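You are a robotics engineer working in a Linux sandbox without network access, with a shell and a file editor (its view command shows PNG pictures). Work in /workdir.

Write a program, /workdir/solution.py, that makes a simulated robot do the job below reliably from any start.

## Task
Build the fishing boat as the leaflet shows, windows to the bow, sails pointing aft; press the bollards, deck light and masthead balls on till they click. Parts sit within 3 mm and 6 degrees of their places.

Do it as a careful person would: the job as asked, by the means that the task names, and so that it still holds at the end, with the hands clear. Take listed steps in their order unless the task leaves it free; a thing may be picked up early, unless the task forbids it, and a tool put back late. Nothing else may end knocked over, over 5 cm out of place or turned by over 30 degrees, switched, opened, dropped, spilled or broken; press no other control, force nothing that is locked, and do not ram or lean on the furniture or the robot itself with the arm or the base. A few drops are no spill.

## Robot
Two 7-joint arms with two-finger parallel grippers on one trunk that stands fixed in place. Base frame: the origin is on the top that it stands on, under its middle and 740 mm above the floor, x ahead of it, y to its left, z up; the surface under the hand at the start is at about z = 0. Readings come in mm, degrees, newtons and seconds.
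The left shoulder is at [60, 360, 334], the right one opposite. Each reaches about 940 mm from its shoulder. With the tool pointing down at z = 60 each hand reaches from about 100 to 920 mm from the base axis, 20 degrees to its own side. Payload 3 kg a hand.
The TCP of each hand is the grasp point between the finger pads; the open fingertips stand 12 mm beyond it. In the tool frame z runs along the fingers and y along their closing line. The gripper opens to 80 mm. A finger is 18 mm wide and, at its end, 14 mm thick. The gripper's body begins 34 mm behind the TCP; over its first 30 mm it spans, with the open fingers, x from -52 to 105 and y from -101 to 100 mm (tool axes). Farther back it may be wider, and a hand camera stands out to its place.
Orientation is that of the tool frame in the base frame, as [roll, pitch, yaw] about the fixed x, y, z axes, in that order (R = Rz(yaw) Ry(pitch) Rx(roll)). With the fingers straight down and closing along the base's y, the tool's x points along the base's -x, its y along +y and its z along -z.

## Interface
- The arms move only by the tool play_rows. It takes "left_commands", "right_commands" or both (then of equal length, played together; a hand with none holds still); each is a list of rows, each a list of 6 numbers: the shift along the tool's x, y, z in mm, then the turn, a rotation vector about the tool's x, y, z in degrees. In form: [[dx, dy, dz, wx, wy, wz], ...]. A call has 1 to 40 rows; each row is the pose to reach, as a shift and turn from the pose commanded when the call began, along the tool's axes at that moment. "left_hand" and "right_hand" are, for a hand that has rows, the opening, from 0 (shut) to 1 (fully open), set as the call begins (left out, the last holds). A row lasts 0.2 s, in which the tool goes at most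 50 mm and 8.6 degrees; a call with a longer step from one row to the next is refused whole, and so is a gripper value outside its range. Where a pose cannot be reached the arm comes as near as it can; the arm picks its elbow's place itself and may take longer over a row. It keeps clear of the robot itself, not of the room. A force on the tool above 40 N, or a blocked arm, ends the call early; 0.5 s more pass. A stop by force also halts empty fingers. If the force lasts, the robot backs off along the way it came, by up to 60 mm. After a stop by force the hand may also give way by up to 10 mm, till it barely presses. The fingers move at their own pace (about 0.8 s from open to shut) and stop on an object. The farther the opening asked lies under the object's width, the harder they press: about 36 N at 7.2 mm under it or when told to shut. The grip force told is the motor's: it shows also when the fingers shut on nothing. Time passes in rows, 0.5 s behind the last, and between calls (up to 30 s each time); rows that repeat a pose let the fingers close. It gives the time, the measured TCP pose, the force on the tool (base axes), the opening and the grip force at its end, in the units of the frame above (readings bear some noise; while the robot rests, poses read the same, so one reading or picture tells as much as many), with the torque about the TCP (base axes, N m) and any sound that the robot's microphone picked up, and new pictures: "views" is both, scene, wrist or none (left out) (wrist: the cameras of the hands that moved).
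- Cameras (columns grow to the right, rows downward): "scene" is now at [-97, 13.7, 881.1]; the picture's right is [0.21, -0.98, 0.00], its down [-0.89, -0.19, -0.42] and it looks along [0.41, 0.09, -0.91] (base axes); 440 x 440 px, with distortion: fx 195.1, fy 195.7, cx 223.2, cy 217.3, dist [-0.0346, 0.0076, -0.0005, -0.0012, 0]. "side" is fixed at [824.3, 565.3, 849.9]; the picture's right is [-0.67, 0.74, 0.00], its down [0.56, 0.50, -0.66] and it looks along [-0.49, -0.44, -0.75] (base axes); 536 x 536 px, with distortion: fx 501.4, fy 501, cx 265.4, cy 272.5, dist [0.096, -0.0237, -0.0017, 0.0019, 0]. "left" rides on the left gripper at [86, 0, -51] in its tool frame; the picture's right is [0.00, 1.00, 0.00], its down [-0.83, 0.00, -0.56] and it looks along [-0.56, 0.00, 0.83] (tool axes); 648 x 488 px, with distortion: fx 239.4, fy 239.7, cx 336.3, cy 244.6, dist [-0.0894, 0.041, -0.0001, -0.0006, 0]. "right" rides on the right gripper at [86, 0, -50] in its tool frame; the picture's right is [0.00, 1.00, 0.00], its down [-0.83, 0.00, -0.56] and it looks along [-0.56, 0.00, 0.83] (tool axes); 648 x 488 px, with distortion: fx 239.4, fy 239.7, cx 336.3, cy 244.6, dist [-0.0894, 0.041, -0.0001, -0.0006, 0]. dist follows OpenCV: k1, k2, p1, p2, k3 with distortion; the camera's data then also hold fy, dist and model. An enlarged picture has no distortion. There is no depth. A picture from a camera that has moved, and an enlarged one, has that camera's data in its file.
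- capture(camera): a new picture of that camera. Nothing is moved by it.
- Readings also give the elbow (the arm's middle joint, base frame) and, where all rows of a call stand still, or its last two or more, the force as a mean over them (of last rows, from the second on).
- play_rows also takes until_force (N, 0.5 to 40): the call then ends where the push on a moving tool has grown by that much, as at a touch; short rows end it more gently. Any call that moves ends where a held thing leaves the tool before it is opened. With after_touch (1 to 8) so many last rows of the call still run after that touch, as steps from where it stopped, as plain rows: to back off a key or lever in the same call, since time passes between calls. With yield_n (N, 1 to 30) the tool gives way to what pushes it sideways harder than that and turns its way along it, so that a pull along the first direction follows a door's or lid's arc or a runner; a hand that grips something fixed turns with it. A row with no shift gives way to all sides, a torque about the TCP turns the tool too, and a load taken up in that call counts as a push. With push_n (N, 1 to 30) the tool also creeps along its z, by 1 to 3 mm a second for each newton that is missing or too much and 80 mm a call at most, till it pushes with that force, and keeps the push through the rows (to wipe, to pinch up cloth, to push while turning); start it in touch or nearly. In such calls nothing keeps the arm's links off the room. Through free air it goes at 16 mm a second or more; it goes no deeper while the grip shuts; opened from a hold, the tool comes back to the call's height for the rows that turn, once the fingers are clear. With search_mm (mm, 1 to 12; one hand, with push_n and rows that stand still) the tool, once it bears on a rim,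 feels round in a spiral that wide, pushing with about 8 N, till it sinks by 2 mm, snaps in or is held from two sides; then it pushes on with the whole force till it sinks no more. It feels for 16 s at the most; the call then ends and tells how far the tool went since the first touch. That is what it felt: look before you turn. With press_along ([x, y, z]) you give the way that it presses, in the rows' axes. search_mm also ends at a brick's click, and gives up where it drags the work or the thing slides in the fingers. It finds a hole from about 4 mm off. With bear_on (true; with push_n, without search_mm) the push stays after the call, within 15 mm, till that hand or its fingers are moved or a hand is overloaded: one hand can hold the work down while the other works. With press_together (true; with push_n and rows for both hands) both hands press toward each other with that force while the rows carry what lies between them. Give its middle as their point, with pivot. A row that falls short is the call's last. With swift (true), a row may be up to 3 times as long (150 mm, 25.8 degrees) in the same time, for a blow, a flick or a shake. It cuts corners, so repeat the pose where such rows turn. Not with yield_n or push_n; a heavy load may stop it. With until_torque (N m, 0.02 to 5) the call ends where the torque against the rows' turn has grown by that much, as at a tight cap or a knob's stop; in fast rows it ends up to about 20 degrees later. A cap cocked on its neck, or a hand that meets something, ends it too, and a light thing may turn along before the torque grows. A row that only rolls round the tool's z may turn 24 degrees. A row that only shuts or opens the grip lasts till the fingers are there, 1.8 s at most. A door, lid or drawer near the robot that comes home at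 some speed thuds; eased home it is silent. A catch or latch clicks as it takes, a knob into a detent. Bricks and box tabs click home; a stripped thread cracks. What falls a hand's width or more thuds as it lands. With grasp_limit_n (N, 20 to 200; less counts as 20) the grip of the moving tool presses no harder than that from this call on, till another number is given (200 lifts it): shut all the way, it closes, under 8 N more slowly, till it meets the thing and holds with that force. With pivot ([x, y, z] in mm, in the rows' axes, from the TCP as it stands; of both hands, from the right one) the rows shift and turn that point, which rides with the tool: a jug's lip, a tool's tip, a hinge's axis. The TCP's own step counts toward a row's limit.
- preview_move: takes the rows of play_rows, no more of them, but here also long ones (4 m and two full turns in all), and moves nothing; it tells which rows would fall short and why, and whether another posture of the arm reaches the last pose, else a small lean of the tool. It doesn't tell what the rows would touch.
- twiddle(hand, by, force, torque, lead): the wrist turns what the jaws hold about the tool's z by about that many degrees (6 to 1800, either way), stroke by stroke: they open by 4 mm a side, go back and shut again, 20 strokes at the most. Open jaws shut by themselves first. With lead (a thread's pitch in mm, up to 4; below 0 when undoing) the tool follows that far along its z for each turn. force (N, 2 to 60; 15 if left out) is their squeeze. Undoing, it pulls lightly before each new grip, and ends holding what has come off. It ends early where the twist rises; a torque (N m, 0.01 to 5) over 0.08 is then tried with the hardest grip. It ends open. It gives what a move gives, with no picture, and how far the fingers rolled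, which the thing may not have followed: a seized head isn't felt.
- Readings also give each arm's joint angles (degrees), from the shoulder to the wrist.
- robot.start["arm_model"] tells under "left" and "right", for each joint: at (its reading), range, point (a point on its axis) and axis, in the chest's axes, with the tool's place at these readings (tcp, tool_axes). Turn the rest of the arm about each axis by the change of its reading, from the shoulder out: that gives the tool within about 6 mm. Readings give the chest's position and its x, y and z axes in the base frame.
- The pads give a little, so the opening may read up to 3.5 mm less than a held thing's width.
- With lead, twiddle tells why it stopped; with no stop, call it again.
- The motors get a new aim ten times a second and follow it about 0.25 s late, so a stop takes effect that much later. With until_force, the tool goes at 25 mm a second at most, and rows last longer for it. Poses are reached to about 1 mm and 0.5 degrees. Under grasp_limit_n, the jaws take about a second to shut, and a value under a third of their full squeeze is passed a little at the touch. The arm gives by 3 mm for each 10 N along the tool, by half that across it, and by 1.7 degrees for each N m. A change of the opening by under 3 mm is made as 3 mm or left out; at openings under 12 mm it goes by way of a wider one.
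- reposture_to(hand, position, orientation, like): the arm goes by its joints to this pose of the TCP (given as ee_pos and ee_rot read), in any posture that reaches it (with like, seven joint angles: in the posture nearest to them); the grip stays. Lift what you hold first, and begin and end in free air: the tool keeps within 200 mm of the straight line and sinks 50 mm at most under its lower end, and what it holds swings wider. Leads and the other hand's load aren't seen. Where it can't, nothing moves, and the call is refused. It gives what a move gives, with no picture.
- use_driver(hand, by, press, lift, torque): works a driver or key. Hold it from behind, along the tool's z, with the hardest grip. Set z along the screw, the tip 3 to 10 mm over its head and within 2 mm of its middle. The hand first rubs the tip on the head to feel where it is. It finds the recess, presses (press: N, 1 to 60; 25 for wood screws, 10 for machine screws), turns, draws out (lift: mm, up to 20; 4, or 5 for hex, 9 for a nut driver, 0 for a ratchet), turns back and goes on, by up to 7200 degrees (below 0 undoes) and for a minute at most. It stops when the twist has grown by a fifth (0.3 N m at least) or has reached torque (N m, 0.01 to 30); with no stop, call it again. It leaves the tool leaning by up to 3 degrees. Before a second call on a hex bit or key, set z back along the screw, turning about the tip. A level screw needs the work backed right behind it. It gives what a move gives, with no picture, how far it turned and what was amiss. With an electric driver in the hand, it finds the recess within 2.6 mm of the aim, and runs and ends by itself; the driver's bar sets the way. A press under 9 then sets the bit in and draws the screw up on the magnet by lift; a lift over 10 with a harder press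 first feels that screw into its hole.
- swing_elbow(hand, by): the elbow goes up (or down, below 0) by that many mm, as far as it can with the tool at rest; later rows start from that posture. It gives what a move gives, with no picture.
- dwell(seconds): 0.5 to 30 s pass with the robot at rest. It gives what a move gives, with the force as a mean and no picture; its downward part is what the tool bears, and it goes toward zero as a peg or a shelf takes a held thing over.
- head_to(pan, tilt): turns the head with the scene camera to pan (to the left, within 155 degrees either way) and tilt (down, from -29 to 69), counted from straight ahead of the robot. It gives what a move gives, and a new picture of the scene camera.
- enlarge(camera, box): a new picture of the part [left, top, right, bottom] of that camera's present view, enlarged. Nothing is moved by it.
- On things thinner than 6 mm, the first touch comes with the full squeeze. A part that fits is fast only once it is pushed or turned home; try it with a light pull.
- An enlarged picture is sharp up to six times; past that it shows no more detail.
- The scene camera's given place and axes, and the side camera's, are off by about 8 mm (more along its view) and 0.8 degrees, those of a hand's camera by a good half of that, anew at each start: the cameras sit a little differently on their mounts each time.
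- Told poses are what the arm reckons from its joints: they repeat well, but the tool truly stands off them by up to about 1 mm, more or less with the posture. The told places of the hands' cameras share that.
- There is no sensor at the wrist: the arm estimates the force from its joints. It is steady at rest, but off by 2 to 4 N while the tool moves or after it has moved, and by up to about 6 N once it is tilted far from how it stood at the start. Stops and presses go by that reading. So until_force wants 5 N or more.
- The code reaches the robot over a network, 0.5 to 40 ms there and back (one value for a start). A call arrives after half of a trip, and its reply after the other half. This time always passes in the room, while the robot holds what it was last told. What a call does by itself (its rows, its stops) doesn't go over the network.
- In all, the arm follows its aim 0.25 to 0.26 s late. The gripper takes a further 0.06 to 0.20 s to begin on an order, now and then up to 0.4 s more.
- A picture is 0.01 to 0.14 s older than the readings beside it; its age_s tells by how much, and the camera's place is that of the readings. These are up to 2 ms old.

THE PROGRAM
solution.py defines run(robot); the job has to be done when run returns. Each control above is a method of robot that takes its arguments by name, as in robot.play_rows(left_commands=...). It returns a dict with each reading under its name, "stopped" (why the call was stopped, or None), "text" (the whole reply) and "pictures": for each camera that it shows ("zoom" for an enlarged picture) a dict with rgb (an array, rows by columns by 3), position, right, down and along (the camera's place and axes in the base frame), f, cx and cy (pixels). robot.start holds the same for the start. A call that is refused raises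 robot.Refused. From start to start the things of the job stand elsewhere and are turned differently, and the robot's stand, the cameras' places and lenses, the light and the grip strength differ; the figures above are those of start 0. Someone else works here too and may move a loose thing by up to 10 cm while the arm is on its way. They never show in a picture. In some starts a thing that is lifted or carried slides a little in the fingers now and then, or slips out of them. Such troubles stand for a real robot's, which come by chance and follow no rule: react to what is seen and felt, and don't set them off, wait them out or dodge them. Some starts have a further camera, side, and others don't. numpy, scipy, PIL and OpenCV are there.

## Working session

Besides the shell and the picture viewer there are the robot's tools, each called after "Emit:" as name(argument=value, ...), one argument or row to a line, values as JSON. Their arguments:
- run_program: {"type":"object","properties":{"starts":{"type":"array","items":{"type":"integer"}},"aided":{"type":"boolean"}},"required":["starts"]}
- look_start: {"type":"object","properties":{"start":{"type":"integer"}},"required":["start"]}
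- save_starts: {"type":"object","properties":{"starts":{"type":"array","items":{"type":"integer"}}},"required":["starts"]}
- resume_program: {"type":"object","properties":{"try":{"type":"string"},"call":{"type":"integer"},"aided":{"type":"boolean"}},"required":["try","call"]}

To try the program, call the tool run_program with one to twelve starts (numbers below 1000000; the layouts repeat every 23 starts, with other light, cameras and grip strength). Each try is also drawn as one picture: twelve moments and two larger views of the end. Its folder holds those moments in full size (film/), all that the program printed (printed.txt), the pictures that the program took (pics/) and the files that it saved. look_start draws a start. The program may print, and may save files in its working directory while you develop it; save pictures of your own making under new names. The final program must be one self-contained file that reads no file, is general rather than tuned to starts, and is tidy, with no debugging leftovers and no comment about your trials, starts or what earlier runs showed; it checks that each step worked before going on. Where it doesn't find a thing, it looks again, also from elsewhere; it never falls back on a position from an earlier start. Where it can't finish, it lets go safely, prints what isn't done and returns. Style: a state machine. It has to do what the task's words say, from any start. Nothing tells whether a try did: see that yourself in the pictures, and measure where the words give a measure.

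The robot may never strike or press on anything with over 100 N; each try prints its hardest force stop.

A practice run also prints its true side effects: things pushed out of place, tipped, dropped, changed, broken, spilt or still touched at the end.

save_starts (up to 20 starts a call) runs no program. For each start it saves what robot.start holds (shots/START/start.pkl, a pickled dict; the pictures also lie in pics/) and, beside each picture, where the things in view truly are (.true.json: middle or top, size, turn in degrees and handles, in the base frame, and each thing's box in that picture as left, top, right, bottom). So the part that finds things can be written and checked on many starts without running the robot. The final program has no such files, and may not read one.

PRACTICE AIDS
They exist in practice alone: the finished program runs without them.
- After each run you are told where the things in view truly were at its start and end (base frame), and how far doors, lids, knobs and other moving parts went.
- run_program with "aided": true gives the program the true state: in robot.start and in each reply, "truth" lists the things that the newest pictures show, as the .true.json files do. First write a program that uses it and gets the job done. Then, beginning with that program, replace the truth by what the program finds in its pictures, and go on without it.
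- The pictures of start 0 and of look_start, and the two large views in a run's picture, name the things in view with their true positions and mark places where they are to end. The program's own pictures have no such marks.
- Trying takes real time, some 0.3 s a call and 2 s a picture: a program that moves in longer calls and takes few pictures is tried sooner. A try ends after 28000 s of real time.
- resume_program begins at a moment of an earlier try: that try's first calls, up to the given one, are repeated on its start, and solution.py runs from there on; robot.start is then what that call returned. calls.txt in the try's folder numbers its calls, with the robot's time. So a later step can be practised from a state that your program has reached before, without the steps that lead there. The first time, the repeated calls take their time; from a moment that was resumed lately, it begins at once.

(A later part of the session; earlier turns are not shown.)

```bash
cd /workdir && cat src/g_plan.py
```

```text
# ---------------------------------------------------------------- choosing hand, grip and postures

APPROACH = 75.0         # a hand comes straight down on a part from this high, and goes up again
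HOVER = 25.0            # a held part waits this high over its peg
HAND_ROOM = 8.0         # what a hand likes to have round it among things
LEEWAY = 2.5            # how much of its margin it gives up where there is no other way
PICK_PLAY, RELEASE_PLAY = 12.0, 7.0     # how much wider than the part the fingers open
PAD_MIDDLE = frame([0, 0, 4])
TILTS = (0, 15, -15, 28, -28, 40, -40, 50, -50, 62, -62, 75, 90)
DETOUR = 15.0           # the cost of having to take a part a second time
HULL_SLIDE = 40.0       # how far the hull is moved where it shuts a part in
RIM_OPENING = 68.0      # the fingers' opening round the rim of its hold
ROUGH_LEAN = 0.35       # in a cramped place, a tilted hand comes down aslant
# A way to take a part: the tool's pose in the base frame, in the part's axes, and there once the fingers have shut.
PICK = np.dtype([("cost", float), ("tool", float, (4, 4)), ("stance", float, (4, 4)), ("grip", float, (4, 4)),
                 ("width", float), ("opening", float), ("lean", float), ("sound", bool)])


@dataclass
class Reach:
    """A tool pose that an arm can take, with the posture from which it comes straight down to it."""

    arm: Arm
    cost: float
    index: int
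    pose: np.ndarray
    posture: np.ndarray


@dataclass
class Targets:
    """Poses in which a part may be let go, with their costs and the heights of the ways down to them."""

    poses: np.ndarray
    costs: np.ndarray
    heights: np.ndarray
    aside: bool = False     # they are on the table, not on the boat

    def raised(self, by):
        return Targets(raised(self.poses, by), self.costs, self.heights, self.aside)


@dataclass
class Transfer:
    """How to take a part from where it is to a target."""

    part: Thing
    targets: Targets
    cost: float
    hold: np.void           # a PICK
    pick: Reach
    place: Reach
    idle: np.ndarray        # the other arm's posture meanwhile


def likenesses(kind):
    """The turns that leave a part looking the same."""
    return np.array([frame(yaw=yaw) for yaw in np.arange(0, 360, kind.period or 15)])


def aligned(kind, pose, like):
    """The pose, turned about its own z as near to `like` as leaves the part looking the same."""
    turn = inverse(pose) @ like
    yaw = math.degrees(math.atan2(turn[1, 0] - turn[0, 1], turn[0, 0] + turn[1, 1]))
    return pose @ frame(yaw=kind.period * round(yaw / kind.period) if kind.period else yaw)


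def slant(poses):
    """How far from straight down the fingers point."""
    return np.degrees(np.arccos(np.clip(-poses[..., 2, 2], -1, 1)))


def awkwardness(arm, q):
    tight = np.maximum(25 - np.minimum(q - arm.low, arm.high - q), 0)
    return (np.sum(tight ** 2, -1) / 200 + np.maximum(60 - q[..., 3], 0) / 6
            + np.abs(q[..., 2]) / 45 + np.abs(q[..., 4]) / 70 + 3 * (np.abs(q[..., 4]) > 90))


def pad_overlaps(grips, reach, heights):
    """Along how many mm of a side's height the pads bear within `reach` of its middle; the grips are in its axes."""
    overlaps = []
    for inwards in (-3, 0, 3) if reach else (0,):
        along = np.clip(grips[:, 0, 3:] + inwards, -reach, reach)
        points = np.stack(np.broadcast_arrays(along, 0, np.arange(*heights, 0.5)), -1) - grips[:, None, :3, 3]
        x, _, z = np.moveaxis(points @ grips[:, :3, :3], -1, 0)
        overlaps.append(0.5 * np.sum((np.abs(x) < 8) & (z > -4.5) & (z < 10.5), 1))
    return np.max(overlaps, 0)


def level_sides(part):
    """The sides across which the fingers can close level: (the part's like pose, side, the tool's yaw)."""
    found = {}
    for turn, side, flip in itertools.product(likenesses(part.kind), part.kind.sides, (0, 180)):
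        x, y, z = (part.pose @ turn @ side[0])[:3, 1]
        yaw = math.degrees(math.atan2(-x, y)) + flip
        if abs(z) < 0.15:
            found.setdefault(round(yaw / 5) % 72, (part.pose @ turn, side, yaw))
    return list(found.values())


def picks(kind, like, side, yaw, options, rough=False):
    """The picks by one side of a part, raised where the hand would meet what the part rests on.

    options: rows of (tilt, height, offset, roll, skew, shift). With the last three, the fingers push the part into
    line as they shut. A rough pick may pinch a round part a little off its middle.
    """
    axes, width, length, heights = side
    tilt, height, offset, roll, skew, shift = options.T
    none = np.zeros(len(options))
    aims = nudges(np.c_[carry(like @ axes, np.c_[offset, none, height]), none, none, none + yaw])
    tilted = frame(rotation=FINGERS_DOWN) @ nudges(np.outer(tilt, np.eye(6)[4])) @ inverse(PAD_MIDDLE)
    askew = nudges(np.outer(skew, np.eye(6)[5])) @ nudges(np.c_[none, shift, none, roll, none, none])
    opening = width + PICK_PLAY + 2 * np.abs(shift) + np.hypot(roll, skew) * (0.15 + width / 200)
    found = np.zeros(len(options), PICK)
    found["width"], found["opening"] = width, np.minimum(opening, 80)
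    bottoms = hand_centres(aims @ askew @ tilted, found["opening"])[..., 2] - HAND["radius"] - HAND["room"]
    aims = raised(aims, np.maximum(carry(like, kind.shape.corners)[:, 2].min() + 0.6 - bottoms.min(1), 0))
    found["tool"] = aims @ askew @ tilted
    found["stance"], found["grip"] = inverse(like) @ found["tool"], inverse(like) @ aims @ tilted
    higher_pad = raised(aims, (width / 2 + np.abs(shift)) * np.abs(np.radians(roll))) @ tilted
    overlap, pinch = (pad_overlaps(inverse(like @ axes) @ higher_pad, max(length / 2 - 2, reach), heights)
                      for reach in (0, 0.15 * width * rough))
    flaw = np.maximum(4.5 - np.maximum(overlap, pinch), 0) + np.maximum(opening - 84, 0)
    found["sound"], found["lean"] = flaw == 0, ROUGH_LEAN * rough
    unusual = 0.3 * (axes[1, 1] < 1) if length else 5 * np.sqrt(1 - axes[1, 1])
    spinning = 0 if length else np.maximum(np.abs(skew) - 15, 0)        # a round part may spin out of line instead
    found["cost"] = (np.abs(tilt) / 7 + np.abs(height - np.clip(kind.holds[0], *heights)) / 7 + unusual
                     + np.abs(offset) / (3 + length / 6) + np.maximum(9 - overlap, 0) / 1.5 + 10 * flaw
                     + np.hypot(roll, skew) / 6 + np.abs(shift) / 6 + spinning / 2)
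    return found


def crowding(room, enough=HAND_ROOM):
    """What a lack of room costs."""
    return 0.4 * (enough - room) + 4 * np.maximum(-room, 0)


class Planner:
    """Finds reaches and transfers that keep clear of the world."""

    def __init__(self, world):
        self.world = world

    def rests(self, arm):
        """Postures with the hand drawn up out of the way, the best first."""
        q = np.array([(turn, lean, 0, 105, 0, 75 - lean, -45) for turn in (0, -40, 25, -80, 50)
                      for lean in (-45, -25, -5)], float)
        bulk = arm.bulk[arm.bulk["link"] > 1]
        return q[self.world.room(arm.centres(q, bulk), bulk) > TRAVEL_ROOM - 1]

    def idles(self, arm):
        """A few such postures for the other arm."""
        return self.rests(self.world.other(arm))[::3]

    def parking(self, arm, idle):
        """What it costs to bring the other arm into the posture `idle`."""
        return np.abs(idle - self.world.postures[self.world.other(arm)]).max() / 100

    def hand_room(self, poses, heights, openings, skip=(), enough=HAND_ROOM, lean=0.0):
        """The least room that a hand has as it comes down to each tool pose; it may end right over something."""
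        heights, openings = (np.broadcast_to(value, len(poses)) for value in (heights, openings))
        room = np.full(len(poses), enough)
        for share in np.linspace(0, 1, 1 + math.ceil(heights.max(initial=0) / 15)):
            alive = np.flatnonzero(room > -LEEWAY)
            centres = hand_centres(raised(poses[alive], share * heights[alive], lean), openings[alive])
            found = self.world.room(centres, HAND, skip, enough)
            counts = (found < 0) | (share > 0) | (heights[alive] == 0)
            room[alive] = np.where(counts, np.minimum(room[alive], found), enough)
        return room

    def hand_costs(self, poses, heights, openings, skip=(), enough=HAND_ROOM):
        """For each tool pose, what the hand's lack of room costs; infinite if it can't come down to it."""
        room = self.hand_room(poses, heights, openings, skip, enough)
        return np.where(room >= 0, crowding(room, enough), np.inf)

    def reach(self, arm, poses, costs, heights, skip=(), idle=None, near=None, limit=np.inf, lean=0.0):
        """The cheapest of the tool poses to which the arm can come straight down from those heights."""
        heights = np.broadcast_to(heights, len(poses))
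        usable = np.flatnonzero(costs < limit)
        index, q = arm.postures(poses[usable])
        index = usable[index]
        near = self.world.postures[arm] if near is None else near
        cost = costs[index] + awkwardness(arm, q) + np.abs(q - near).max(1) / 120
        order = np.flatnonzero((cost < limit) & (arm.slack(q) > 5))
        order = order[np.argsort(cost[order])]
        order = np.r_[order[:24], order[24::1 + len(order) // 600]]
        for some in np.split(order, range(24, len(order), 150)) if len(order) else ():
            at, room = q[some], self.world.arm_room(arm, q[some], arm.bulk, skip, idle)
            for share in np.linspace(0, 1, 1 + math.ceil(heights.max() / 30))[1:]:
                some, at, room = some[room > -LEEWAY], at[room > -LEEWAY], room[room > -LEEWAY]
                if len(some):
                    ahead = arm.follow(at, raised(poses[index[some]], share * heights[index[some]], lean))
                    smooth = (np.abs(ahead - at).max(1) < 16) & (arm.slack(ahead) > 4)
                    at = np.where(smooth[:, None], ahead, at)
                    room = np.minimum(room, np.where(smooth, self.world.arm_room(arm, at, arm.bulk, skip, idle), -99))
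            total = np.where((room > -LEEWAY) & self.world.untried(arm, at, 20),
                             cost[some] + 0.4 * crowding(room, TRAVEL_ROOM), np.inf)
            if np.isfinite(total).any():
                best = total.argmin()
                return Reach(arm, total[best], index[some[best]], poses[index[some[best]]], at[best])
        return None

    def viewpoint(self, arm, point, distance, slants=(10, 25, 40), skip=(), side=None, idle=None):
        """A reach from which the hand's camera has the point in free view; `side` is the way to look from."""
        sight = CAMERA_MOUNT[:3, 3] + distance * CAMERA_MOUNT[:3, :3] @ unit([0, -0.1, 1])
        options = grid(np.array(slants, float), np.arange(0.0, 360, 20))
        poses = np.array([tool_pose(point, yaw, 28 - aslant) @ frame(-sight) for aslant, yaw in options])
        eyes = (poses @ CAMERA_MOUNT)[:, :3, 3]
        costs = np.abs(options[:, 0] - slants[0]) / 15 + 2.5 * self.hand_costs(poses, 0, 80, enough=TRAVEL_ROOM)
        if side is not None:
            costs += 4 * (1 - unit((eyes - point)[:, :2]) @ unit(side))
        screens = self.world.screens(skip)
        costs += [10 * screened(eye, np.array([point], float), screens, 6)[0] for eye in eyes]
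        return self.reach(arm, poses, costs, 0, idle=idle)

    def prod(self, arm, part, idle):
        """A reach that puts the shut fingertips on top of a part."""
        top = carry(part.pose, part.shape.high * UP) + 3 * UP
        options = grid([0.0, 10.0, -10.0], np.arange(0.0, 360, 15))
        poses = np.array([tool_pose(top, yaw, tilt) @ frame([0, 0, -FINGERTIP]) for tilt, yaw in options])
        costs = np.abs(options[:, 0]) / 4 + self.hand_costs(poses, APPROACH, 0, [part])
        return self.reach(arm, poses, costs, APPROACH, [part], idle)

    def rim_grip(self, arm, idle):
        """A reach that puts the fingers round the rim of the hull's hold."""
        options = grid(span(24, 8), [0.0, 180.0])
        poses = self.world.hull.pose @ [tool_pose([HOLD + x, 0, DECK + FINGERTIP + 2], yaw) for x, yaw in options]
        costs = np.abs(options[:, 0] + 16) / 16 + self.hand_costs(poses, APPROACH, RIM_OPENING)
        return self.reach(arm, poses, costs, APPROACH, idle=idle)

    def seats(self, step):
        """The targets on the boat for a step. A sail may first go on its mast turned, to be taken anew from there."""
        turns = likenesses(step.kind)
        detours = np.zeros(len(turns))
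        if step.kind.swivels and self.world.parts[step].parent is not self.world.hull:
            turns, detours = [frame(yaw=yaw) for yaw in (0, 50, -50, 100, -100, 150, -150)], [0, *[DETOUR] * 6]
        early = np.repeat(np.array(step.early, float), len(turns))
        poses = np.tile(self.world.hull.pose @ frame(step.seat) @ turns, (len(step.early), 1, 1))
        return Targets(raised(poses, early), early / 12 + np.tile(detours, len(step.early)),
                       np.maximum(step.slide + HOVER - early, 50))

    def free_spots(self, part, bare):
        """The targets on the table, out of the bare points, that leave the most room to take the part again."""
        world = self.world
        bare = bare[world.on_table(bare, 90) & (bare[:, 0] > 120)]
        away = np.linalg.norm(bare[:, :2] - part.pose[:2, 3], axis=1)
        low = world.clearance(bare + 10 * UP, part.shape.radius + 50, [part]) - part.shape.radius
        worth = low + 0.5 * world.clearance(bare + 100 * UP, 150, [part]) - away / 30
        for arm in world.arms:
            worth -= np.maximum(np.abs(np.linalg.norm((bare - arm.shoulder)[:, :2], axis=1) - 500) - 200, 0) / 8
        worth[(low < 12) | (away < 30)] = -np.inf
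        rests = [rest @ turn for rest, _ in part.kind.rests if lean_of(rest) < 112
                 for turn in (np.eye(4), frame(yaw=180))[:1 + (lean_of(rest) > 45 and part.kind.period < 360)]]
        poses, costs, most = [], [], worth.max(initial=-np.inf)
        while np.isfinite(worth).any() and len(costs) < 5 * 12 * len(rests):
            spot = bare[worth.argmax()]
            for rest, yaw in itertools.product(rests, range(0, 360, 30)):
                poses.append(frame(spot, yaw) @ rest)
                costs.append((most - worth.max()) / 5 + lean_of(rest) / 8)
            worth[np.linalg.norm(bare - spot, axis=1) < 110] = -np.inf
        return Targets(np.reshape(poses, (-1, 4, 4)), np.array(costs), np.full(len(costs), APPROACH), aside=True)

    def placing(self, arm, part, hold, targets, idle=None, near=None, limit=np.inf):
        """The best reach that puts the held part on one of the targets."""
        poses = targets.poses @ hold["grip"]
        costs = np.where((slant(poses) > 95) | (np.abs(poses[:, 2, 1]) > 0.3), np.inf, targets.costs)
        some = costs < limit
        costs[some] += self.hand_costs(poses[some], targets.heights[some], hold["width"] + RELEASE_PLAY, [part])
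        some = costs < limit
        costs[some] += np.where(self.hand_room(poses[some], 0, hold["width"], [part]) < -0.5, np.inf, 0)
        return self.reach(arm, poses, costs, targets.heights, [part], idle, near, limit)

    def lift(self, part):
        """How far a part has to be lifted to come free."""
        fitted = [step for step, own in self.world.parts.items() if own is part and part.parent is self.world.hull]
        return max([APPROACH, *(step.slide + HOVER for step in fitted)])

    def square_picks(self, part):
        """The picks that hold a part squarely, in groups of one grip."""
        found = np.concatenate([
            picks(part.kind, like, side, yaw, grid(TILTS, part.kind.holds, span(0.3 * side[2] - 4, 8), [0], [0], [0]))
            for like, side, yaw in level_sides(part)] or [np.zeros(0, PICK)])
        found = found[found["sound"]]
        found["cost"] += self.hand_costs(found["tool"], self.lift(part), found["opening"])
        found = found[np.isfinite(found["cost"])]
        grips = np.unique(found["grip"].round(1) + 0.0, axis=0, return_inverse=True)[1].ravel()
        return [found[grips == k] for k in np.unique(grips)]

    def rough_picks(self, part):
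        """Picks that are good enough to set a part aside, in groups; they are bred from random ones."""
        random, found = np.random.default_rng(0), [np.zeros(0, PICK)]
        sides = level_sides(part)
        for like, side, yaw in sides:
            length, (low, high) = side[2:]
            bounds = np.array([(-36, low - 5, -length / 2 - 9, -16, -42, -28),
                               (66, high + 8, length / 2 + 9, 16, 42, 28)])
            parents = max(12, 200 // len(sides))
            options = random.uniform(*bounds, (30 * parents, 6))
            options[:, 3:] *= random.random((len(options), 3)) < 0.5
            for scatter in 0.08 * 0.8 ** np.arange(7):
                tried = picks(part.kind, like, side, yaw, options, rough=True)
                room = self.hand_room(tried["tool"], APPROACH, tried["opening"], lean=ROUGH_LEAN)
                tried["cost"] += crowding(room)
                found.append(tried[tried["sound"] & (room > -LEEWAY)])
                options = np.repeat(options[np.argsort(tried["cost"])[:parents]], 10, 0)
                change = random.normal(0, scatter, options.shape) * (random.random(options.shape) < 0.5)
                options = np.clip(options + change * np.ptp(bounds, axis=0), *bounds)
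        found = np.concatenate(found)
        found = found[np.argsort(found["cost"])]
        found = found[np.sort(np.unique(np.round(7 * found["tool"][:, :3, :3]) + 0.0, axis=0, return_index=True)[1])]
        return [found[k:k + 30] for k in range(0, len(found), 30)]

    def transfer(self, part, targets, groups=None):
        """The cheapest way to bring the part to one of the targets, or None."""
        best = None
        groups = sorted(self.square_picks(part) if groups is None else groups, key=lambda group: group["cost"].min())
        rests = {arm: self.idles(arm) for arm in self.world.arms}
        for choice, group, arm in itertools.product(range(4), groups, self.world.arms):
            if choice >= len(rests[arm]) or (choice and best and best.cost < 16):
                continue
            idle = rests[arm][choice]
            base = 2 * choice + self.parking(arm, idle)
            spare = (best.cost if best else np.inf) - base
            if spare < group["cost"].min() + 2:
                continue
            pick = self.reach(arm, group["tool"], group["cost"], self.lift(part), [part], idle, limit=spare - 1,
                              lean=group["lean"][0])
            if pick:
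                hold = group[pick.index].copy()
                place = self.placing(arm, part, hold, targets, idle, pick.posture, spare - pick.cost)
                if place and pick.cost + place.cost < spare:
                    best = Transfer(part, targets, base + pick.cost + place.cost, hold, pick, place, idle)
        return best

    def fitting(self, step):
        """The cheapest transfer that puts a step's part on the boat, in its place or fit to be set straight."""
        part, targets, hull = self.world.parts[step], self.seats(step), self.world.hull
        while True:
            transfer = self.transfer(part, targets)
            if transfer is None or targets.costs[transfer.place.index] < DETOUR:
                return transfer
            turned = targets.poses[transfer.place.index]
            with self.world.supposing({part: (turned, hull)}):
                if self.fitting(step):
                    return transfer
            targets.costs[targets.poses[:, :3, 0] @ turned[:3, 0] > 0.99] = np.inf

    def ahead(self, todo, step):
        """The world as it will be when that step's turn has come."""
        hull = self.world.hull
        return self.world.supposing({self.world.parts[earlier]: (hull.pose @ frame(earlier.seat), hull)
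                                     for earlier in todo[:todo.index(step)]})

    def staging(self, todo, step, bare):
        """A transfer that sets a step's part down where it can be taken to its seat when its turn comes."""
        part = self.world.parts[step]
        groups, targets = self.rough_picks(part), self.free_spots(part, bare)
        for _ in range(8):
            transfer = self.transfer(part, targets, groups)
            if transfer is None:
                return None
            rest = targets.poses[transfer.place.index]
            with self.ahead(todo, step), self.world.supposing({part: (rest, None)}):
                if self.fitting(step):
                    return transfer
            near = np.linalg.norm(targets.poses[:, :3, 3] - rest[:3, 3], axis=1) < 60
            alike = np.abs(targets.poses[:, :3, :3] - rest[:3, :3])[..., 2 * (not part.kind.period)].max(1) < 0.7
            targets.costs[near] += np.where(alike[near], np.inf, 2)
        return None

    def cost_aside(self, part, bare):
        transfer = self.transfer(part, self.free_spots(part, bare), self.rough_picks(part))
        return transfer.cost if transfer else np.inf

    def boxed_in(self, todo, step, bare):
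        """Whether a step's part will be out of the hands' reach, or much harder to take, when its turn comes."""
        part = self.world.parts[step]
        with self.ahead(todo, step):
            if self.fitting(step):
                return False
            later = self.cost_aside(part, bare)
        return later == np.inf or self.cost_aside(part, bare) < later - 3

    def hull_slide(self, part, bare):
        """The shift of the hull that frees a part, if no hand could take it even with the other parts gone; or None."""
        world, hull = self.world, self.world.hull
        skin = carry(hull.pose, HULL.shape.surface(8))
        shifts = [shift for shift in circle(HULL_SLIDE, 0, count=12)
                  if world.clearance(skin + shift, 10, world.riders(hull)).min() > 8]
        shifts.sort(key=lambda shift: -np.linalg.norm(skin + shift - part.pose[:3, 3], axis=1).min())

        def cost(shift):
            with world.supposing({hull: (shifted(hull.pose, shift), None)}):
                return self.cost_aside(part, bare)

        with world.supposing({other: (frame(-1000 * UP), None) for other in world.parts.values() if other is not part}):
            costs = [cost(shift) for shift in shifts[:5]] if cost(np.zeros(3)) == np.inf else []
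        return shifts[np.argmin(costs)] if min(costs, default=np.inf) < np.inf else None
```

```bash
cd /workdir && cat src/d_kit.py && cat src/h_hand.py
```

```text
# ---------------------------------------------------------------- the kit, and the leaflet's steps
# A part's own axes: z up from its underside, x towards the bow once it is fitted.

DECK = 62.0
DECK_WIDTHS = [(-180.8, 41.2), (-160, 44.9), (-140, 48.05), (-120, 50.55), (-100, 52.65), (-80, 54.3), (-60, 55.4),
               (-40, 56.1), (-20, 56.45), (0, 56.5), (20, 56.2), (40, 55.2), (60, 53.35), (80, 50.3), (100, 45.5),
               (120, 38.75), (140, 29.8), (160, 18.1), (170, 11.2), (182.6, 1.5)]
DECK_EDGE = np.array(DECK_WIDTHS + [(x, -y) for x, y in DECK_WIDTHS[::-1]])
RAIL_EDGE = DECK_EDGE * [1.009, 1.0] + np.sign(DECK_EDGE) * [0.0, 1.8]
WINCH_PEG, FORE_SOCKET, HOLD = 140.6, 102.6, 31.6                           # places along the hull
SQUARE_POST, ROUND_POST, AFT_SOCKET, STERN_PEGS = -43, -90, -135.6, -164.6
RACK_TOP = 12.0
# The turns in which a part can rest on a table.
STANDS, UPENDED, LIES, ON_STERN = (0, 0, 0), (180, 0, 0), (0, 90, 0), (0, -90, 0)
ON_PORT, ON_STARBOARD, ON_LEECH = (-90, 0, 0), (90, 0, 0), (0, -119, 0)
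BOX_WAYS = (STANDS, LIES, UPENDED, ON_PORT)


def peg(radius, bottom, top, x=0.0, y=0.0):
    return lathe([(radius, bottom), (radius, top - 0.9), (radius - 0.9, top)], x, y)


def hull_shape():
    solids = [lathe([(10.5, DECK), (10.5, 85)], FORE_SOCKET), lathe([(10.5, DECK), (10.5, 97)], AFT_SOCKET),
              peg(4, DECK, 80, WINCH_PEG), peg(4, DECK, 120, ROUND_POST), block(8, 8, DECK, 126, SQUARE_POST),
              peg(2.95, 126, 136, SQUARE_POST), peg(3, DECK, 71, STERN_PEGS, 26), peg(3, DECK, 71, STERN_PEGS, -26),
              block(79.6, 54, DECK, 69.5, HOLD)]
    marks = [circle(5.4, 85, FORE_SOCKET), circle(5.4, 97, AFT_SOCKET), prism(DECK_EDGE, 0, DECK)[1],
             prism(RAIL_EDGE, 0, DECK)[1], *(rectangle(34.4, 46.5, 69.5, HOLD + x) for x in (19, -19))]
    return Shape(solids, marks, [prism(RAIL_EDGE, 0, DECK), block(230, 110, 0, 10)])


def rack_shape():
    sockets = [lathe([(11, RACK_TOP), (11, 37)], x, 35) for x in (75, -75)]
    pegs = [lathe([(4.5, RACK_TOP), (4.5, 62)], x, -35) for x in (75, -40)]
    return Shape([block(210, 119.4, 0, RACK_TOP - 0.6), *sockets], plain=pegs, step=2)


def wheelhouse_shape():
    sides = [rectangle(15.6, 13, y, 9, 20)[:, [0, 2, 1]] for y in (23, -23)]
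    front = [rectangle(11.5, 13, 20, y, 20)[:, [2, 0, 1]] for y in (-13.6, 0, 13.6)]
    return Shape([block(40, 46, 0, 32)], [rectangle(8.9, 8.9, 32), *sides, *front])


def rigged_mast_shape(bottom, top):
    """A mast's head over the sleeve of a sail, which reaches from `bottom` to `top`."""
    return Shape([lathe([(8, bottom), (8, top)]), peg(5, top, 130), peg(2.9, 130, 139.6)], [circle(6.3, top)], step=0.5)


@dataclass(eq=False)
class Kind:
    """What parts of one make share."""

    shape: Shape
    colours: tuple = ()             # its main colour first
    period: float = 0.0             # a turn that leaves it looking the same; 0: it is round
    widths: tuple = ()              # between the fingers along its y and its x; just one if they grip it by a round
    holds: tuple = ()               # heights at which to grip it, the best first
    grippable: tuple = (0, 0)       # the heights between which the pads find a hold
    skews: tuple = (0,)             # by how much the fingers may be turned round it
    clicks: bool = False
    pegged: bool = True             # a peg or socket keeps it upright on the boat
    ways: tuple = (STANDS, LIES, UPENDED)   # how it can rest on a table, the likeliest first
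    corner: tuple = ()              # (x, z) of a corner by which it can be gripped against its round, edge to edge
    flip: tuple = ()                # the turn about its middle that swaps its ends, if their outlines are alike
    tokens: tuple = ()              # spots of another colour that tell those ends apart: (middle, outward normal)

    @property
    def swivels(self):
        """Whether it can turn on its peg and in the fingers, although it matters how it is turned."""
        return self.period > 0 and len(self.widths) == 1

    def flipped(self, pose):
        return pose @ frame(self.shape.middle, rotation=spin(self.flip)) @ frame(-self.shape.middle)

    def sides(self):
        """Where the pads can bear: (axes with y across the part, width, length along x, range of heights)."""
        (width, length), height = (*self.widths, 0)[:2], self.shape.high[2]
        sides = [*((frame(yaw=skew), width, length, self.grippable) for skew in self.skews),
                 (frame(yaw=90), length, width, self.grippable),
                 (frame(height / 2 * UP, rotation=spin(ON_STARBOARD)), height, 0, (-2.5, 2.5))]
        if self.corner:
            x, z = self.corner
            sides.append((frame([(width / 2 + x) / 2, 0, 0], 90), width / 2 - x + 1, 0, (z - 3.5, z + 3.5)))
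        return [side for side in sides if 0 < side[1] <= 72]

    def rests(self):
        """For each of its ways, once it has settled: (pose with its middle over the origin, period)."""
        rests = []
        for way in self.ways:
            poses = [frame(rotation=spin([0, slope, 0]) @ spin(way)) @ frame(-self.shape.middle)
                     for slope in span(20 * (way != STANDS), 0.5)]
            poses = [shifted(pose, -carry(pose, self.shape.corners)[:, 2].min() * UP) for pose in poses]
            rests.append((min(poses, key=lambda pose: carry(pose, self.shape.middle)[2]),
                          self.period if way in (STANDS, UPENDED) else 360))
        return rests


def lamp(colour):
    return Kind(Shape([lathe([(6.5, 0), (6.5, 12.4), (3.8, 16.7)])], step=0.6), (colour,),
                widths=(13,), holds=(10.5,), grippable=(0, 12))


def sail(colour, height, foot, head, holds):
    web = plate([(-7, 6), (-foot, 7), head, (-7, height - 2)], -1.5, 1.5)
    return Kind(Shape([lathe([(8, 0), (8, height)]), web], [circle(6.3, height)]), (colour,), 360, (16,), holds,
                (0, height), (0, 22, -22), ways=(ON_PORT, ON_STARBOARD, ON_LEECH), corner=head)


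def fish_load(colour):
    corner = circle(1.8, 0, count=12)[:4, :2] + [14.1, 20]
    outline = np.concatenate([corner, corner[::-1] * [-1, 1], -corner, corner[::-1] * [1, -1]])
    return Kind(Shape([prism(outline, 0, 24)], [rectangle(28.6, 40.3, 24)]), (colour, "white"), 180,
                (44, 32), (19, 22), (0, 24), pegged=False, ways=BOX_WAYS,
                flip=UPENDED, tokens=[((x, 0, 20), UP) for x in (-9, 0, 9)])


HULL = Kind(hull_shape(), ("wood", "white", "black"), 360)
RACK = Kind(rack_shape(), ("wood", "white"), 360)
LEAFLET = Kind(Shape([plate([(0, 0), (153, 262), (156, 260), (4, 0)], -213, 213)],
                     plain=[plate([(4, 0), (156, 260), (200, 0)], -213, 213)], step=4, grain=6), ("white",), 360)
WINCH = Kind(Shape([lathe([(11, 0), (11, 3)]), lathe([(10.9, 3), (10.9, 19)]), lathe([(11, 19), (11, 22)])],
                   [circle(5.15, 22)]), ("moss", "wood", "black"),
             widths=(22,), holds=(13, 16), grippable=(0, 22), ways=(STANDS, LIES), flip=UPENDED)
BOLLARD = Kind(Shape([lathe([(6.4, 0), (6.4, 8.3)]), lathe([(6.4, 8.3), (7.5, 15.4), (5.8, 17), (1.5, 18.2)])],
                     step=0.6),
               ("black",), widths=(15,), holds=(11, 13), grippable=(0, 16), clicks=True)
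DECKHOUSE = Kind(Shape([block(89.6, 53.6, 0, 26)], [rectangle(9, 9, 26, x) for x in (23.5, -23.5)]), ("white",),
                 180, (54, 90), (20, 25), (0, 26), ways=BOX_WAYS, flip=UPENDED)
SMOKESTACK = Kind(Shape([lathe([(12.4, 0), (12.4, 46)]), lathe([(12.6, 27.4), (12.6, 37.6)])], [circle(4.8, 46)]),
                  ("black", "white"), widths=(25,), holds=(34, 40), grippable=(0, 46))
WHEELHOUSE = Kind(wheelhouse_shape(), ("gold", "black"), 360, (46, 40), (22, 28), (0, 32),
                  ways=(*BOX_WAYS, ON_STARBOARD, ON_STERN), flip=(0, 0, 180),
                  tokens=(*(((20, y, 20), (1, 0, 0)) for y in (-13.6, 0, 13.6)),
                          *(((9, 23 * side, 20), (0, side, 0)) for side in (1, -1))))
ROOF = Kind(Shape([block(45.4, 57.4, 0, 7.8), *(peg(2.6, 7.8, 15, 0, y) for y in (20.5, -20.5))],
                  [rectangle(8.9, 8.9, 7.8)]), ("red",), 180, (58, 46), (9,), (0, 8), ways=(STANDS, UPENDED),
            flip=UPENDED, tokens=[((0, y, 14), UP) for y in (20.5, -20.5)])
DECK_LIGHT = Kind(Shape([lathe([(8, 0), (8, 14.2), (6.7, 17), (5, 19), (1.5, 20)])], [circle(4, 0)], step=0.6),
                  ("gold",), widths=(16,), holds=(11, 13), grippable=(0, 15), clicks=True, ways=(LIES, STANDS))
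MAST = Kind(Shape([peg(5, 18.2, 130), peg(2.9, 130, 139.6)], plain=[lathe([(5, 0), (5, 18.2)])]),
            ("wood", "black"), widths=(10,), holds=(112, 122), grippable=(0, 130), ways=(LIES, STANDS),
            flip=UPENDED, tokens=[(5 * way + 14 * UP, way) for way in circle(1, 0, count=4)])
COLLAR = Kind(Shape([peg(9.6, 0, 15.8)], [circle(6.3, 15.8)], step=0.6), ("gold", "black"),
              widths=(19,), holds=(10,), grippable=(0, 16), ways=(STANDS, LIES), flip=UPENDED)
ORANGE_SAIL = sail("orange", 85, 78, (-43, 71), (76, 82))
WHITE_SAIL = sail("white", 72, 56, (-31, 59.5), (66, 72))
BALL = Kind(Shape([lathe([(7.4, 0), (7.4, 10.4), (5.7, 14.2), (2, 16.5)])], step=0.6), ("blue",),
            widths=(15,), holds=(10,), grippable=(0, 11), clicks=True)


@dataclass(eq=False)
class Step:
    """A part and its seat on the hull."""

    name: str
    kind: Kind
    seat: tuple                     # (x, y, z) of the part's underside, in the hull's axes
    slide: float                    # how far above its seat it meets the peg or socket
    racked: tuple = None            # where on the rack it is kept, for those that are
    on: "Step" = None               # the part that it is set on, if that is not the hull
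    early: tuple = (0,)             # how far above its seat it may be let go, to slide down by itself


CABIN_ROOF = Step("cabin roof", ROOF, (SQUARE_POST, 0, 120), 16)
FORE_MAST = Step("fore mast", MAST, (FORE_SOCKET, 0, DECK), 23, (75, 35, RACK_TOP))
AFT_MAST = Step("aft mast", MAST, (AFT_SOCKET, 0, DECK), 35, (-75, 35, RACK_TOP))
STEPS = [
    Step("winch drum", WINCH, (WINCH_PEG, 0, DECK), 18),
    Step("port bollard", BOLLARD, (STERN_PEGS, 26, DECK), 9),
    Step("starboard bollard", BOLLARD, (STERN_PEGS, -26, DECK), 9),
    Step("orange fish load", fish_load("orange"), (HOLD + 19, 0, DECK), 7.5),
    Step("teal fish load", fish_load("teal"), (HOLD - 19, 0, DECK), 7.5),
    Step("deckhouse", DECKHOUSE, ((SQUARE_POST + ROUND_POST) / 2, 0, DECK), 74),
    Step("smokestack", SMOKESTACK, (ROUND_POST, 0, 88), 32),
    Step("wheelhouse", WHEELHOUSE, (SQUARE_POST, 0, 88), 48),
    CABIN_ROOF,
    Step("deck light", DECK_LIGHT, (SQUARE_POST, 0, 128), 8),
    Step("red side lamp", lamp("red"), (SQUARE_POST, 20.5, 128), 7, on=CABIN_ROOF),
    Step("green side lamp", lamp("green"), (SQUARE_POST, -20.5, 128), 7, on=CABIN_ROOF),
    FORE_MAST,
    AFT_MAST,
    Step("mast collar", COLLAR, (FORE_SOCKET, 0, 85), 117, on=FORE_MAST, early=(0, 15, 30, 45, 60, 75)),
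    Step("orange sail", ORANGE_SAIL, (FORE_SOCKET, 0, 101), 101, (75, -35, RACK_TOP), FORE_MAST),
    Step("white sail", WHITE_SAIL, (AFT_SOCKET, 0, 97), 105, (-40, -35, RACK_TOP), AFT_MAST, (0, 3, 6, 10)),
    Step("fore masthead ball", BALL, (FORE_SOCKET, 0, 192), 10, on=FORE_MAST),
    Step("aft masthead ball", BALL, (AFT_SOCKET, 0, 192), 10, on=AFT_MAST),
]

# ---------------------------------------------------------------- moving and looking

NARROWEST_VIEW = 36.0       # the radius that an enlarged picture covers at least
STANDSTILL = [[0.0] * 6]
PRESS_STEP = 1.4            # adds about 3 N against something hard


class Trouble(Exception):
    """Something did not go as planned."""


class Blocked(Trouble):
    """A move could not be planned, was refused, or did not arrive."""


class Slipped(Trouble):
    """The held part has left the fingers."""

    def __init__(self, hand):
        super().__init__(f"a part slipped out of the {hand.name} hand")
        self.hand = hand


class Hand:
    """One arm with its gripper and camera. Every reply of the robot keeps the world's postures up to date."""

    def __init__(self, robot, world, arm):
        self.robot, self.world, self.arm, self.name = robot, world, arm, arm.name
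        self.correction = np.eye(4)     # from the camera's pose as told to its true one
        self.green = TABLE_GREEN        # the table's colour in its latest pictures
        self.load = None                # the part held
        self.grip = None                # the tool's pose in that part's axes
        self.first_grip = None          # the same, before the part could sag or slide
        self.held_width = 0.0           # the opening just after it was gripped
        self.clicked = False            # whether a click was heard since
        self.way_out = -np.inf          # while the fingers are among things: the height to go straight back to
        self.lean = 0.0                 # how far from upright that way is
        self.idle_force = np.zeros(3)   # what the force reads with nothing touched
        self.note(robot.start)
        self.mount = inverse(self.pose) @ View(robot.start["pictures"][self.name]).told
        self.lens = robot.start["pictures"][self.name]

    def note(self, reply):
        self.force = np.array(reply[f"{self.name}_ft_force"], float)
        self.clicked |= any(word in str(reply.get("heard")) for word in ("snap", "click"))
        turn = Rotation.from_euler("xyz", reply[f"{self.name}_ee_rot"], degrees=True)
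        self.stand(frame(reply[f"{self.name}_ee_pos"], rotation=turn.as_matrix()))
        self.world.postures[self.arm] = np.array(reply[f"{self.name}_joint angles"], float)
        self.world.openings[self.arm] = float(reply[f"{self.name}_grip_width"])
        if self.load and self.opening < self.held_width - 3.5:
            raise Slipped(self)
        return reply

    def stand(self, pose):
        self.pose = pose
        if self.load:
            self.load.put(pose @ inverse(self.grip))

    @property
    def opening(self):
        return self.world.openings[self.arm]

    def call(self, control, **arguments):
        try:
            return getattr(self.robot, control)(**arguments)
        except self.robot.Refused as refusal:
            raise Blocked(str(refusal)) from refusal

    def spheres(self):
        """The arm with what it holds."""
        points = carry(inverse(self.grip), self.load.shape.surface(16)) if self.load else []
        held = np.array([(TOOL, point, 1, 0, 5, 0) for point in points], SPHERE)
        return np.concatenate([self.arm.opened(self.opening), held])

    def stands_at(self, posture):
        return np.abs(posture - self.world.postures[self.arm]).max() < 5 and gap(self.pose, self.arm.tool(posture)) < 2

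    def travel(self, posture):
        """Goes to a posture along a route that keeps clear of the world, and by another where the robot refuses."""
        if self.stands_at(posture):
            return
        for _ in range(4):
            route = Router(self.world, self.arm, posture, self.spheres(), [self.load]).find()
            if route is None:
                break
            if all(self.swing(goal) for goal in route):
                return
        raise Blocked(f"no free way for the {self.name} arm")

    def swing(self, goal):
        """Goes straight in the joints, by stages; tells whether the robot took them all."""
        start = self.world.postures[self.arm]
        line = np.linspace(start, goal, 2 + int(np.abs(goal - start)[:6].max() / 12.5))[1:]
        while len(line):
            stages = dict.fromkeys(min(stage, len(line) - 1) for stage in (3, 1, 5))
            taken = next((stage for stage in stages if self.reposture(line[stage])), None)
            if taken is None and not self.creep(line[0]):
                self.world.refused[self.arm].append(line[0])
                return False
            line = line[(taken or 0) + 1:]
        return True

    def creep(self, q):
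        """Follows the tool's path to a posture near by in rows, which may come closer to the robot's own body."""
        start = self.world.postures[self.arm]
        count = 1 + int(np.abs(q - start) @ np.maximum(LEVERS / 30, 0.125))
        rows = [six_of(inverse(self.arm.tool(start)) @ self.arm.tool(stop)).tolist()
                for stop in np.linspace(start, q, min(count, 40) + 1)[1:]]
        self.play(rows, until_force=15)
        return gap(self.pose, self.arm.tool(q)) < 4

    def reposture(self, q):
        """Goes to a posture near by; tells whether the robot took it."""
        pose, before = self.arm.tool(q), self.world.postures[self.arm]
        orientation = Rotation.from_matrix(pose[:3, :3]).as_euler("xyz", degrees=True)
        try:
            reply = self.robot.reposture_to(hand=self.name, position=pose[:3, 3].tolist(),
                                            orientation=orientation.tolist(), like=q.tolist())
        except self.robot.Refused:
            return False
        self.world.trails[self.arm] = [*self.world.trails[self.arm][-5:], before]
        self.note(reply)
        if gap(self.pose, pose) > 8:
            self.world.refused[self.arm].append(q)
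            raise Blocked(f"the {self.name} arm stopped on its way: {reply['stopped']}")
        return True

    def rows(self, goal, step):
        way = inverse(self.pose) @ goal
        whole = np.r_[way[:3, 3], spin_of(way)]
        count = math.ceil(max(np.linalg.norm(whole[:3]) / step, np.linalg.norm(whole[3:]) / 6, 1))
        return np.linspace(0, whole, min(count, 40) + 1)[1:].tolist()

    def play(self, rows, opening=None, **options):
        options[f"{self.name}_commands"] = rows
        if opening is not None:
            options[f"{self.name}_hand"] = float(np.clip(opening / 80, 0, 1))
        return self.note(self.call("play_rows", **options))

    def glide(self, goal, step=20.0, opening=None, **options):
        """Goes in a straight line, `step` mm a row; tells whether it arrived."""
        self.play(self.rows(goal, step), opening, **options)
        return gap(self.pose, goal) < 2

    def dive(self, lean=0.0):
        """Notes from where it is going down among things."""
        self.way_out, self.lean = self.pose[2, 3], lean

    def grasp(self, part, pose, hold):
        """Shuts the fingers on a part that lies at that pose; tells whether they hold something of its width."""
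        astray = six_of(inverse(pose @ hold["stance"]) @ self.pose)
        self.play(STANDSTILL, 0)
        if not -4.5 < self.opening - hold["width"] < 3:
            return False
        self.grip = self.first_grip = hold["grip"] @ nudge(astray * [1, 0, 1, 0, 1, 0])
        self.load, self.held_width, self.clicked = part, self.opening, False
        self.stand(self.pose)
        return True

    def release(self, opening):
        self.load = None
        self.play(STANDSTILL, opening)

    def let_go(self, opening, pose, parent=None):
        """Leaves the held part at that pose, and goes straight up to the height that it came from."""
        self.load.put(pose, parent)
        self.release(opening)
        self.withdraw()

    def withdraw(self, **options):
        """Goes straight up out from among things; tells whether it got there."""
        rise, self.way_out = max(self.way_out - self.pose[2, 3], 0), -np.inf
        return rise < 1 or self.glide(raised(self.pose, rise, self.lean), 12, **options)

    def tare(self):
        """Notes what the force reads after a free move downwards."""
        self.idle_force = self.force

    def jog(self, shift):
        self.play([[*(shift @ self.pose[:3, :3]), 0.0, 0.0, 0.0]])

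    def press(self, force, travel):
        """Pushes down by small steps till it hears a click, reaches that force or has sunk that far; then eases off.

        It gives way to the sideways force that comes from the arm's bending.
        """
        start = aim = self.pose[2, 3]
        for _ in range(26):
            push = self.force - self.idle_force
            if self.clicked or push[2] > force or start - self.pose[2, 3] > travel:
                break
            self.jog([*(0.15 * push[:2]), -PRESS_STEP])
            aim -= PRESS_STEP
        self.jog(0.8 * max(self.pose[2, 3] - aim, 0) * UP)

    def look(self, points=None, margin=0.0):
        """A picture: the camera's whole view, or the part of it that shows base-frame points with a margin."""
        if points is None:
            picture = self.call("capture", camera=self.name)["pictures"][self.name]
        else:
            whole, points = View(self.lens), np.atleast_2d(points)
            whole.pose = self.pose @ self.mount @ self.correction
            ways = circle(1, 0, count=4) @ whole.pose[:3, :3].T
            pixels = whole.project(np.r_[(points[:, None] + margin * ways).reshape(-1, 3),
                                         points.mean(0) + NARROWEST_VIEW * ways])
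            size = whole.size * np.clip(np.max(np.ptp(pixels, axis=0) / whole.size), 1 / 6, 1)
            corner = np.clip((pixels.min(0) + pixels.max(0) - size) / 2, 0, whole.size - size)
            box = np.r_[corner, corner + size].round().astype(int).tolist()
            picture = self.call("enlarge", camera=self.name, box=box)["pictures"]["zoom"]
        view = View(picture, self.correction)
        view.tool = view.told @ inverse(self.mount)
        view.robot = [self.world.beads(self.arm, False), self.world.beads(self.world.other(self.arm)),
                      (PALM, view.tool), *((FINGER, view.tool @ pose) for pose in finger_poses(self.opening))]
        self.stand(view.tool)
        return view.balance(self.green)
```

```bash
cd /workdir && bash dev/seg.sh 31_64 590 672 | grep -v "rows1 \[ *0 0 0 0 0 0\].*hand=1" | cut -c1-170 | head -70; python3 dev/tt.py 31_64 560 800 "white sail"
```

```text
[590] measure_fitted: 2 cover 0.95 share 0.66 off [-0.12, -0.22, 0.12] [0.6, 0, 0.4]
[590] == plan white sail t=745
[590] transfer: right cost 28.4 (pick 11.1 place 17.3) w16/28 grip [ 2.8 1.1 74.6] tilt 50 slant 50/50 q [62. 50. 15. 80. 58. 32. 81.] -> [ 81. -9. -18. 135. 20. 98. 25.]
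[590] transfer: right cost 12.9 (pick 9.7 place 3.2) w16/28 grip [ 3.1 0 68.6] tilt 50 slant 50/50 q [ 30. -16. 25. 143. 36. 95. 28.] -> [ 61. -4. 10. 129. 8. 104. 7.] z 
[590] == approach white sail t=745
[594] r rows1 [0. 0 0. 0 0. 0.] right_hand=0.35 -> [252.1, 426.1, 161.8] F [3.8, 0.8, 0.6] w 28.1 0.1
[596] find_again: (250.50 429.35 12.01 | yaw -80.4 lean 1.1)
[596] == take white sail t=760
[597] r rows4 [-29.5 1.1 27. 0.1 -0.9 0.7] uf=10 -> [251.6, 428.6, 121.6] F [4.4, 0.5, 1.1] w 28.1 0.1
[598] triangulate: 2 (250.64 429.04 12.48 | yaw -80.4 lean 1.4) [-81.47, 0.3, 72.36]
[599] r rows7 [-26. 0.5 22.4 0.2 -0.3 0.1] uf=10 -> [251.6, 428.5, 87.1] F [3.5, 0.3, 1.2] w 28.1 0
[600] triangulate: 3 (250.65 429.02 12.55 | yaw -80.4 lean 1.4) [-55.16, 0.2, 49.98]
[601] r rows1 [0. 0 0. 0 0. 0.] right_hand=0 -> [251.8, 428.5, 87.3] F [3.5, 0.2, 1.3] w 14.9 36.4
[602] r rows7 [ 55.8 -0.9 -49. 0 0. 0 ] uf=14 -> [252.3, 429.0, 162.0] F [4.0, -0.8, 1.3] w 14.9 35.6
[602] == carry white sail t=770
[603] STOPPED reposture_to stopped (right hand): the held thing left the tool; the commanded pose is now the measured one
[603] BLOCKED a part slipped out of the right hand
[603] == recover white sail t=771
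[603] == search white sail t=771
[603] next_target: [270. 410. 0.] missing ['white sail']
[607] measure_fitted: 1 cover 0.19 share 0.22 off [95.98, -35.6, -81.47] [1.2, -3.2, 156.9]
[608] identify: [217.9 375.8 12. ] r38 STRANGER
[609] identify: [245. 379.1 24. ] r33
[609] == search white sail t=776
[609] == plan white sail t=776
[609] transfer: NONE
[609] transfer: ASIDE white sail right cost 35.3 (pick 23.4 place 11.9) w72/80 grip [10.9 5.7 36. ][0, 0, 0, 0, 0, 0] tilt 90 slant 15/15 q [ 51. 60. 31. 69. -14. 58. 92.
[609] transfer: right cost 28.3 (pick 8.6 place 19.8) w40/52 grip [-10.7 6.9 66. ] tilt 90 slant 0/90 q [ 47. 27. 1. 122. -1. 32. -41.] -> [ 44. 4. 0 141. 53. 112. 27.] z
[609] transfer: left cost 18.9 (pick 8.3 place 9.7) w16/28 grip [ 1. 0 69.9] tilt 15 slant 15/15 q [ -13. 56. 110. 130. -44. 94. -148.] -> [116. -34. -40. 154. -18. 42. -
[609] == approach white sail t=776
[613] r rows1 [0. 0 0. 0 0. 0.] right_hand=1.0 -> [257.0, 370.2, 101.7] F [1.4, 0.1, -0.8] w 79.6 0.1
[615] find_again: (248.91 409.64 19.97 | yaw -12.1 lean 90)
[615] == search white sail t=796
[615] == plan white sail t=796
[615] transfer: NONE
[615] transfer: ASIDE white sail right cost 39.8 (pick 27.8 place 11.9) w72/80 grip [11.3 5.3 36. ][0, 0, 0, 0, 0, 0] tilt 90 slant 11/11 q [ 44. 67. 48. 67. -37. 64. 100
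[615] transfer: right cost 29.0 (pick 9.2 place 19.8) w40/52 grip [-10.7 6.9 66. ] tilt 90 slant 0/90 q [ 47. 27. 1. 122. -1. 32. -41.] -> [ 44. 4. 0 141. 53. 112. 27.] z
[615] transfer: left cost 19.4 (pick 8.3 place 9.7) w16/28 grip [ 1. 0 69.9] tilt 15 slant 15/15 q [ -13. 56. 110. 130. -44. 94. -148.] -> [116. -34. -40. 154. -18. 42. -
[615] == approach white sail t=796
[618] r rows1 [0. 0 0. 0 0. 0.] right_hand=1.0 -> [255.8, 371.2, 101.0] F [1.2, 0.8, 0.7] w 79.6 0.1
[620] find_again: (249.02 409.49 19.97 | yaw -11.7 lean 90)
[620] == take white sail t=810
[621] r rows4 [-5.4 -0.1 39. 0 0 -0.4] uf=10 -> [254.2, 371.5, 61.6] F [2.4, 0.3, 1.3] w 79.6 0.1
[622] triangulate: 2 (249.19 409.46 20.13 | yaw -12.2 lean 90) [4.97, 36.04, 43.07]
[623] r rows7 [-3.9 -0.1 34.8 -0.2 0 0.5] uf=10 -> [254.3, 373.0, 54.0] F [3.0, -0.8, 2.1] w 79.4 0.1 right hand out of reach, approached as far as the arm can: row 4 (ro
[623] BLOCKED the fingers didn't get round the part
[623] == recover white sail t=814
[624] r rows4 [ 5.7 0.3 -46.7 0 0. 0 ] -> [257.4, 372.2, 101.4] F [1.8, 0.1, -1.0] w 79.6 0.1
[624] == search white sail t=816
[624] == plan white sail t=816
[624] transfer: NONE
[624] transfer: ASIDE white sail right cost 40.1 (pick 28.3 place 11.9) w72/80 grip [11. 5.2 36. ][0, 0, 0, 0, 0, 0] tilt 90 slant 9/9 q [ 40. 72. 58. 66. -49. 68. -76.] 
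[624] transfer: right cost 29.1 (pick 11.4 place 17.7) w40/52 grip [-10.6 8.1 67. ] tilt 75 slant 15/75 q [ 53. 27. 3. 121. -29. 35. -70.] -> [ 46. -5. 0 144. 49. 102. -1
[624] transfer: left cost 19.5 (pick 8.3 place 9.7) w16/28 grip [ 1. 0 69.9] tilt 15 slant 15/15 q [ -13. 56. 110. 130. -44. 94. -148.] -> [116. -34. -40. 154. -18. 42. -
[624] == approach white sail t=816
[627] r rows1 [0. 0 0. 0 0. 0.] right_hand=1.0 -> [255.5, 371.9, 101.3] F [0.3, -1.4, -0.8] w 79.6 0
[629] find_again: (249.02 411.11 19.97 | yaw -14.6 lean 90)
[629] == take white sail t=831
[630] r rows4 [ 2.4 -1.2 40.1 0.7 0 2.8] uf=10 -> [252.0, 373.0, 60.8] F [1.9, 0.5, -0.3] w 79.6 0
[631] triangulate: 2 (249.01 411.06 20.40 | yaw -14.2 lean 90) [-5.78, -36.02, 41.83]
[632] r rows7 [ 3.6 -0.1 33.8 -0.2 -0.2 -0.2] uf=10 -> [250.7, 373.8, 27.2] F [0.5, 0.4, 1.2] w 79.6 0
[633] triangulate: 3 (249.26 410.87 20.64 | yaw -14.3 lean 90) [-9.13, -35.41, 7.96]
[634] r rows1 [0. 0 0. 0 0. 0.] right_hand=0 -> [249.9, 374.0, 27.0] F [0.5, 0.6, 1.0] w 71.5 35.6
[635] r rows7 [ -7.9 -0.1 -74.1 0 0. 0 ] -> [254.2, 372.8, 101.3] F [1.1, 0.6, 0] w 71.5 35.8
[635] == carry white sail t=839
[640] measure_grip: [1.9, 0, 0.7, -0.2, 7.5, 0.5] share 0.47 0.81 part (449.68 62.94 83.21 | yaw -119.8 lean 90.1)
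[640] == plan white sail t=848
[640] == carry white sail t=848
[641] == set_aside white sail t=850
[642] r rows14 [18.5 -0.1 65.5 0.3 0 0.1] uf=8 -> [412.2, 59.7, 22.5] F [1.5, -2.6, 0.5] w 71.5 35.6
31_64 654 white sa [447, 84, 6] y-133 t95 | 655 white sa [454, 95, 5] y-134 t90 | 669 white sa [471, 90, 7] y-139 t95 | 688 white sa [485, 82, 6] y-147 t92 | 703 white sa [500, 77, 6] y-150 t94 | 718 white sa [511, 64, 6] y-162 t91 | 719 white sa [524, 72, 5] y-167 t90 | 734 white sa [523, 72, 80] y-167 t90 | 735 white sa [430, 80, 81] y-151 t90 | 737 white sa [430, 80, 13] y-151 t90 | 738 white sa [430, 81, 5] y-151 t90 | 749 white sa [444, 69, 6] y-158 t94 | 750 white sa [441, 67, 5] y-158 t90 | 764 white sa [453, 53, 7] y-165 t95
```

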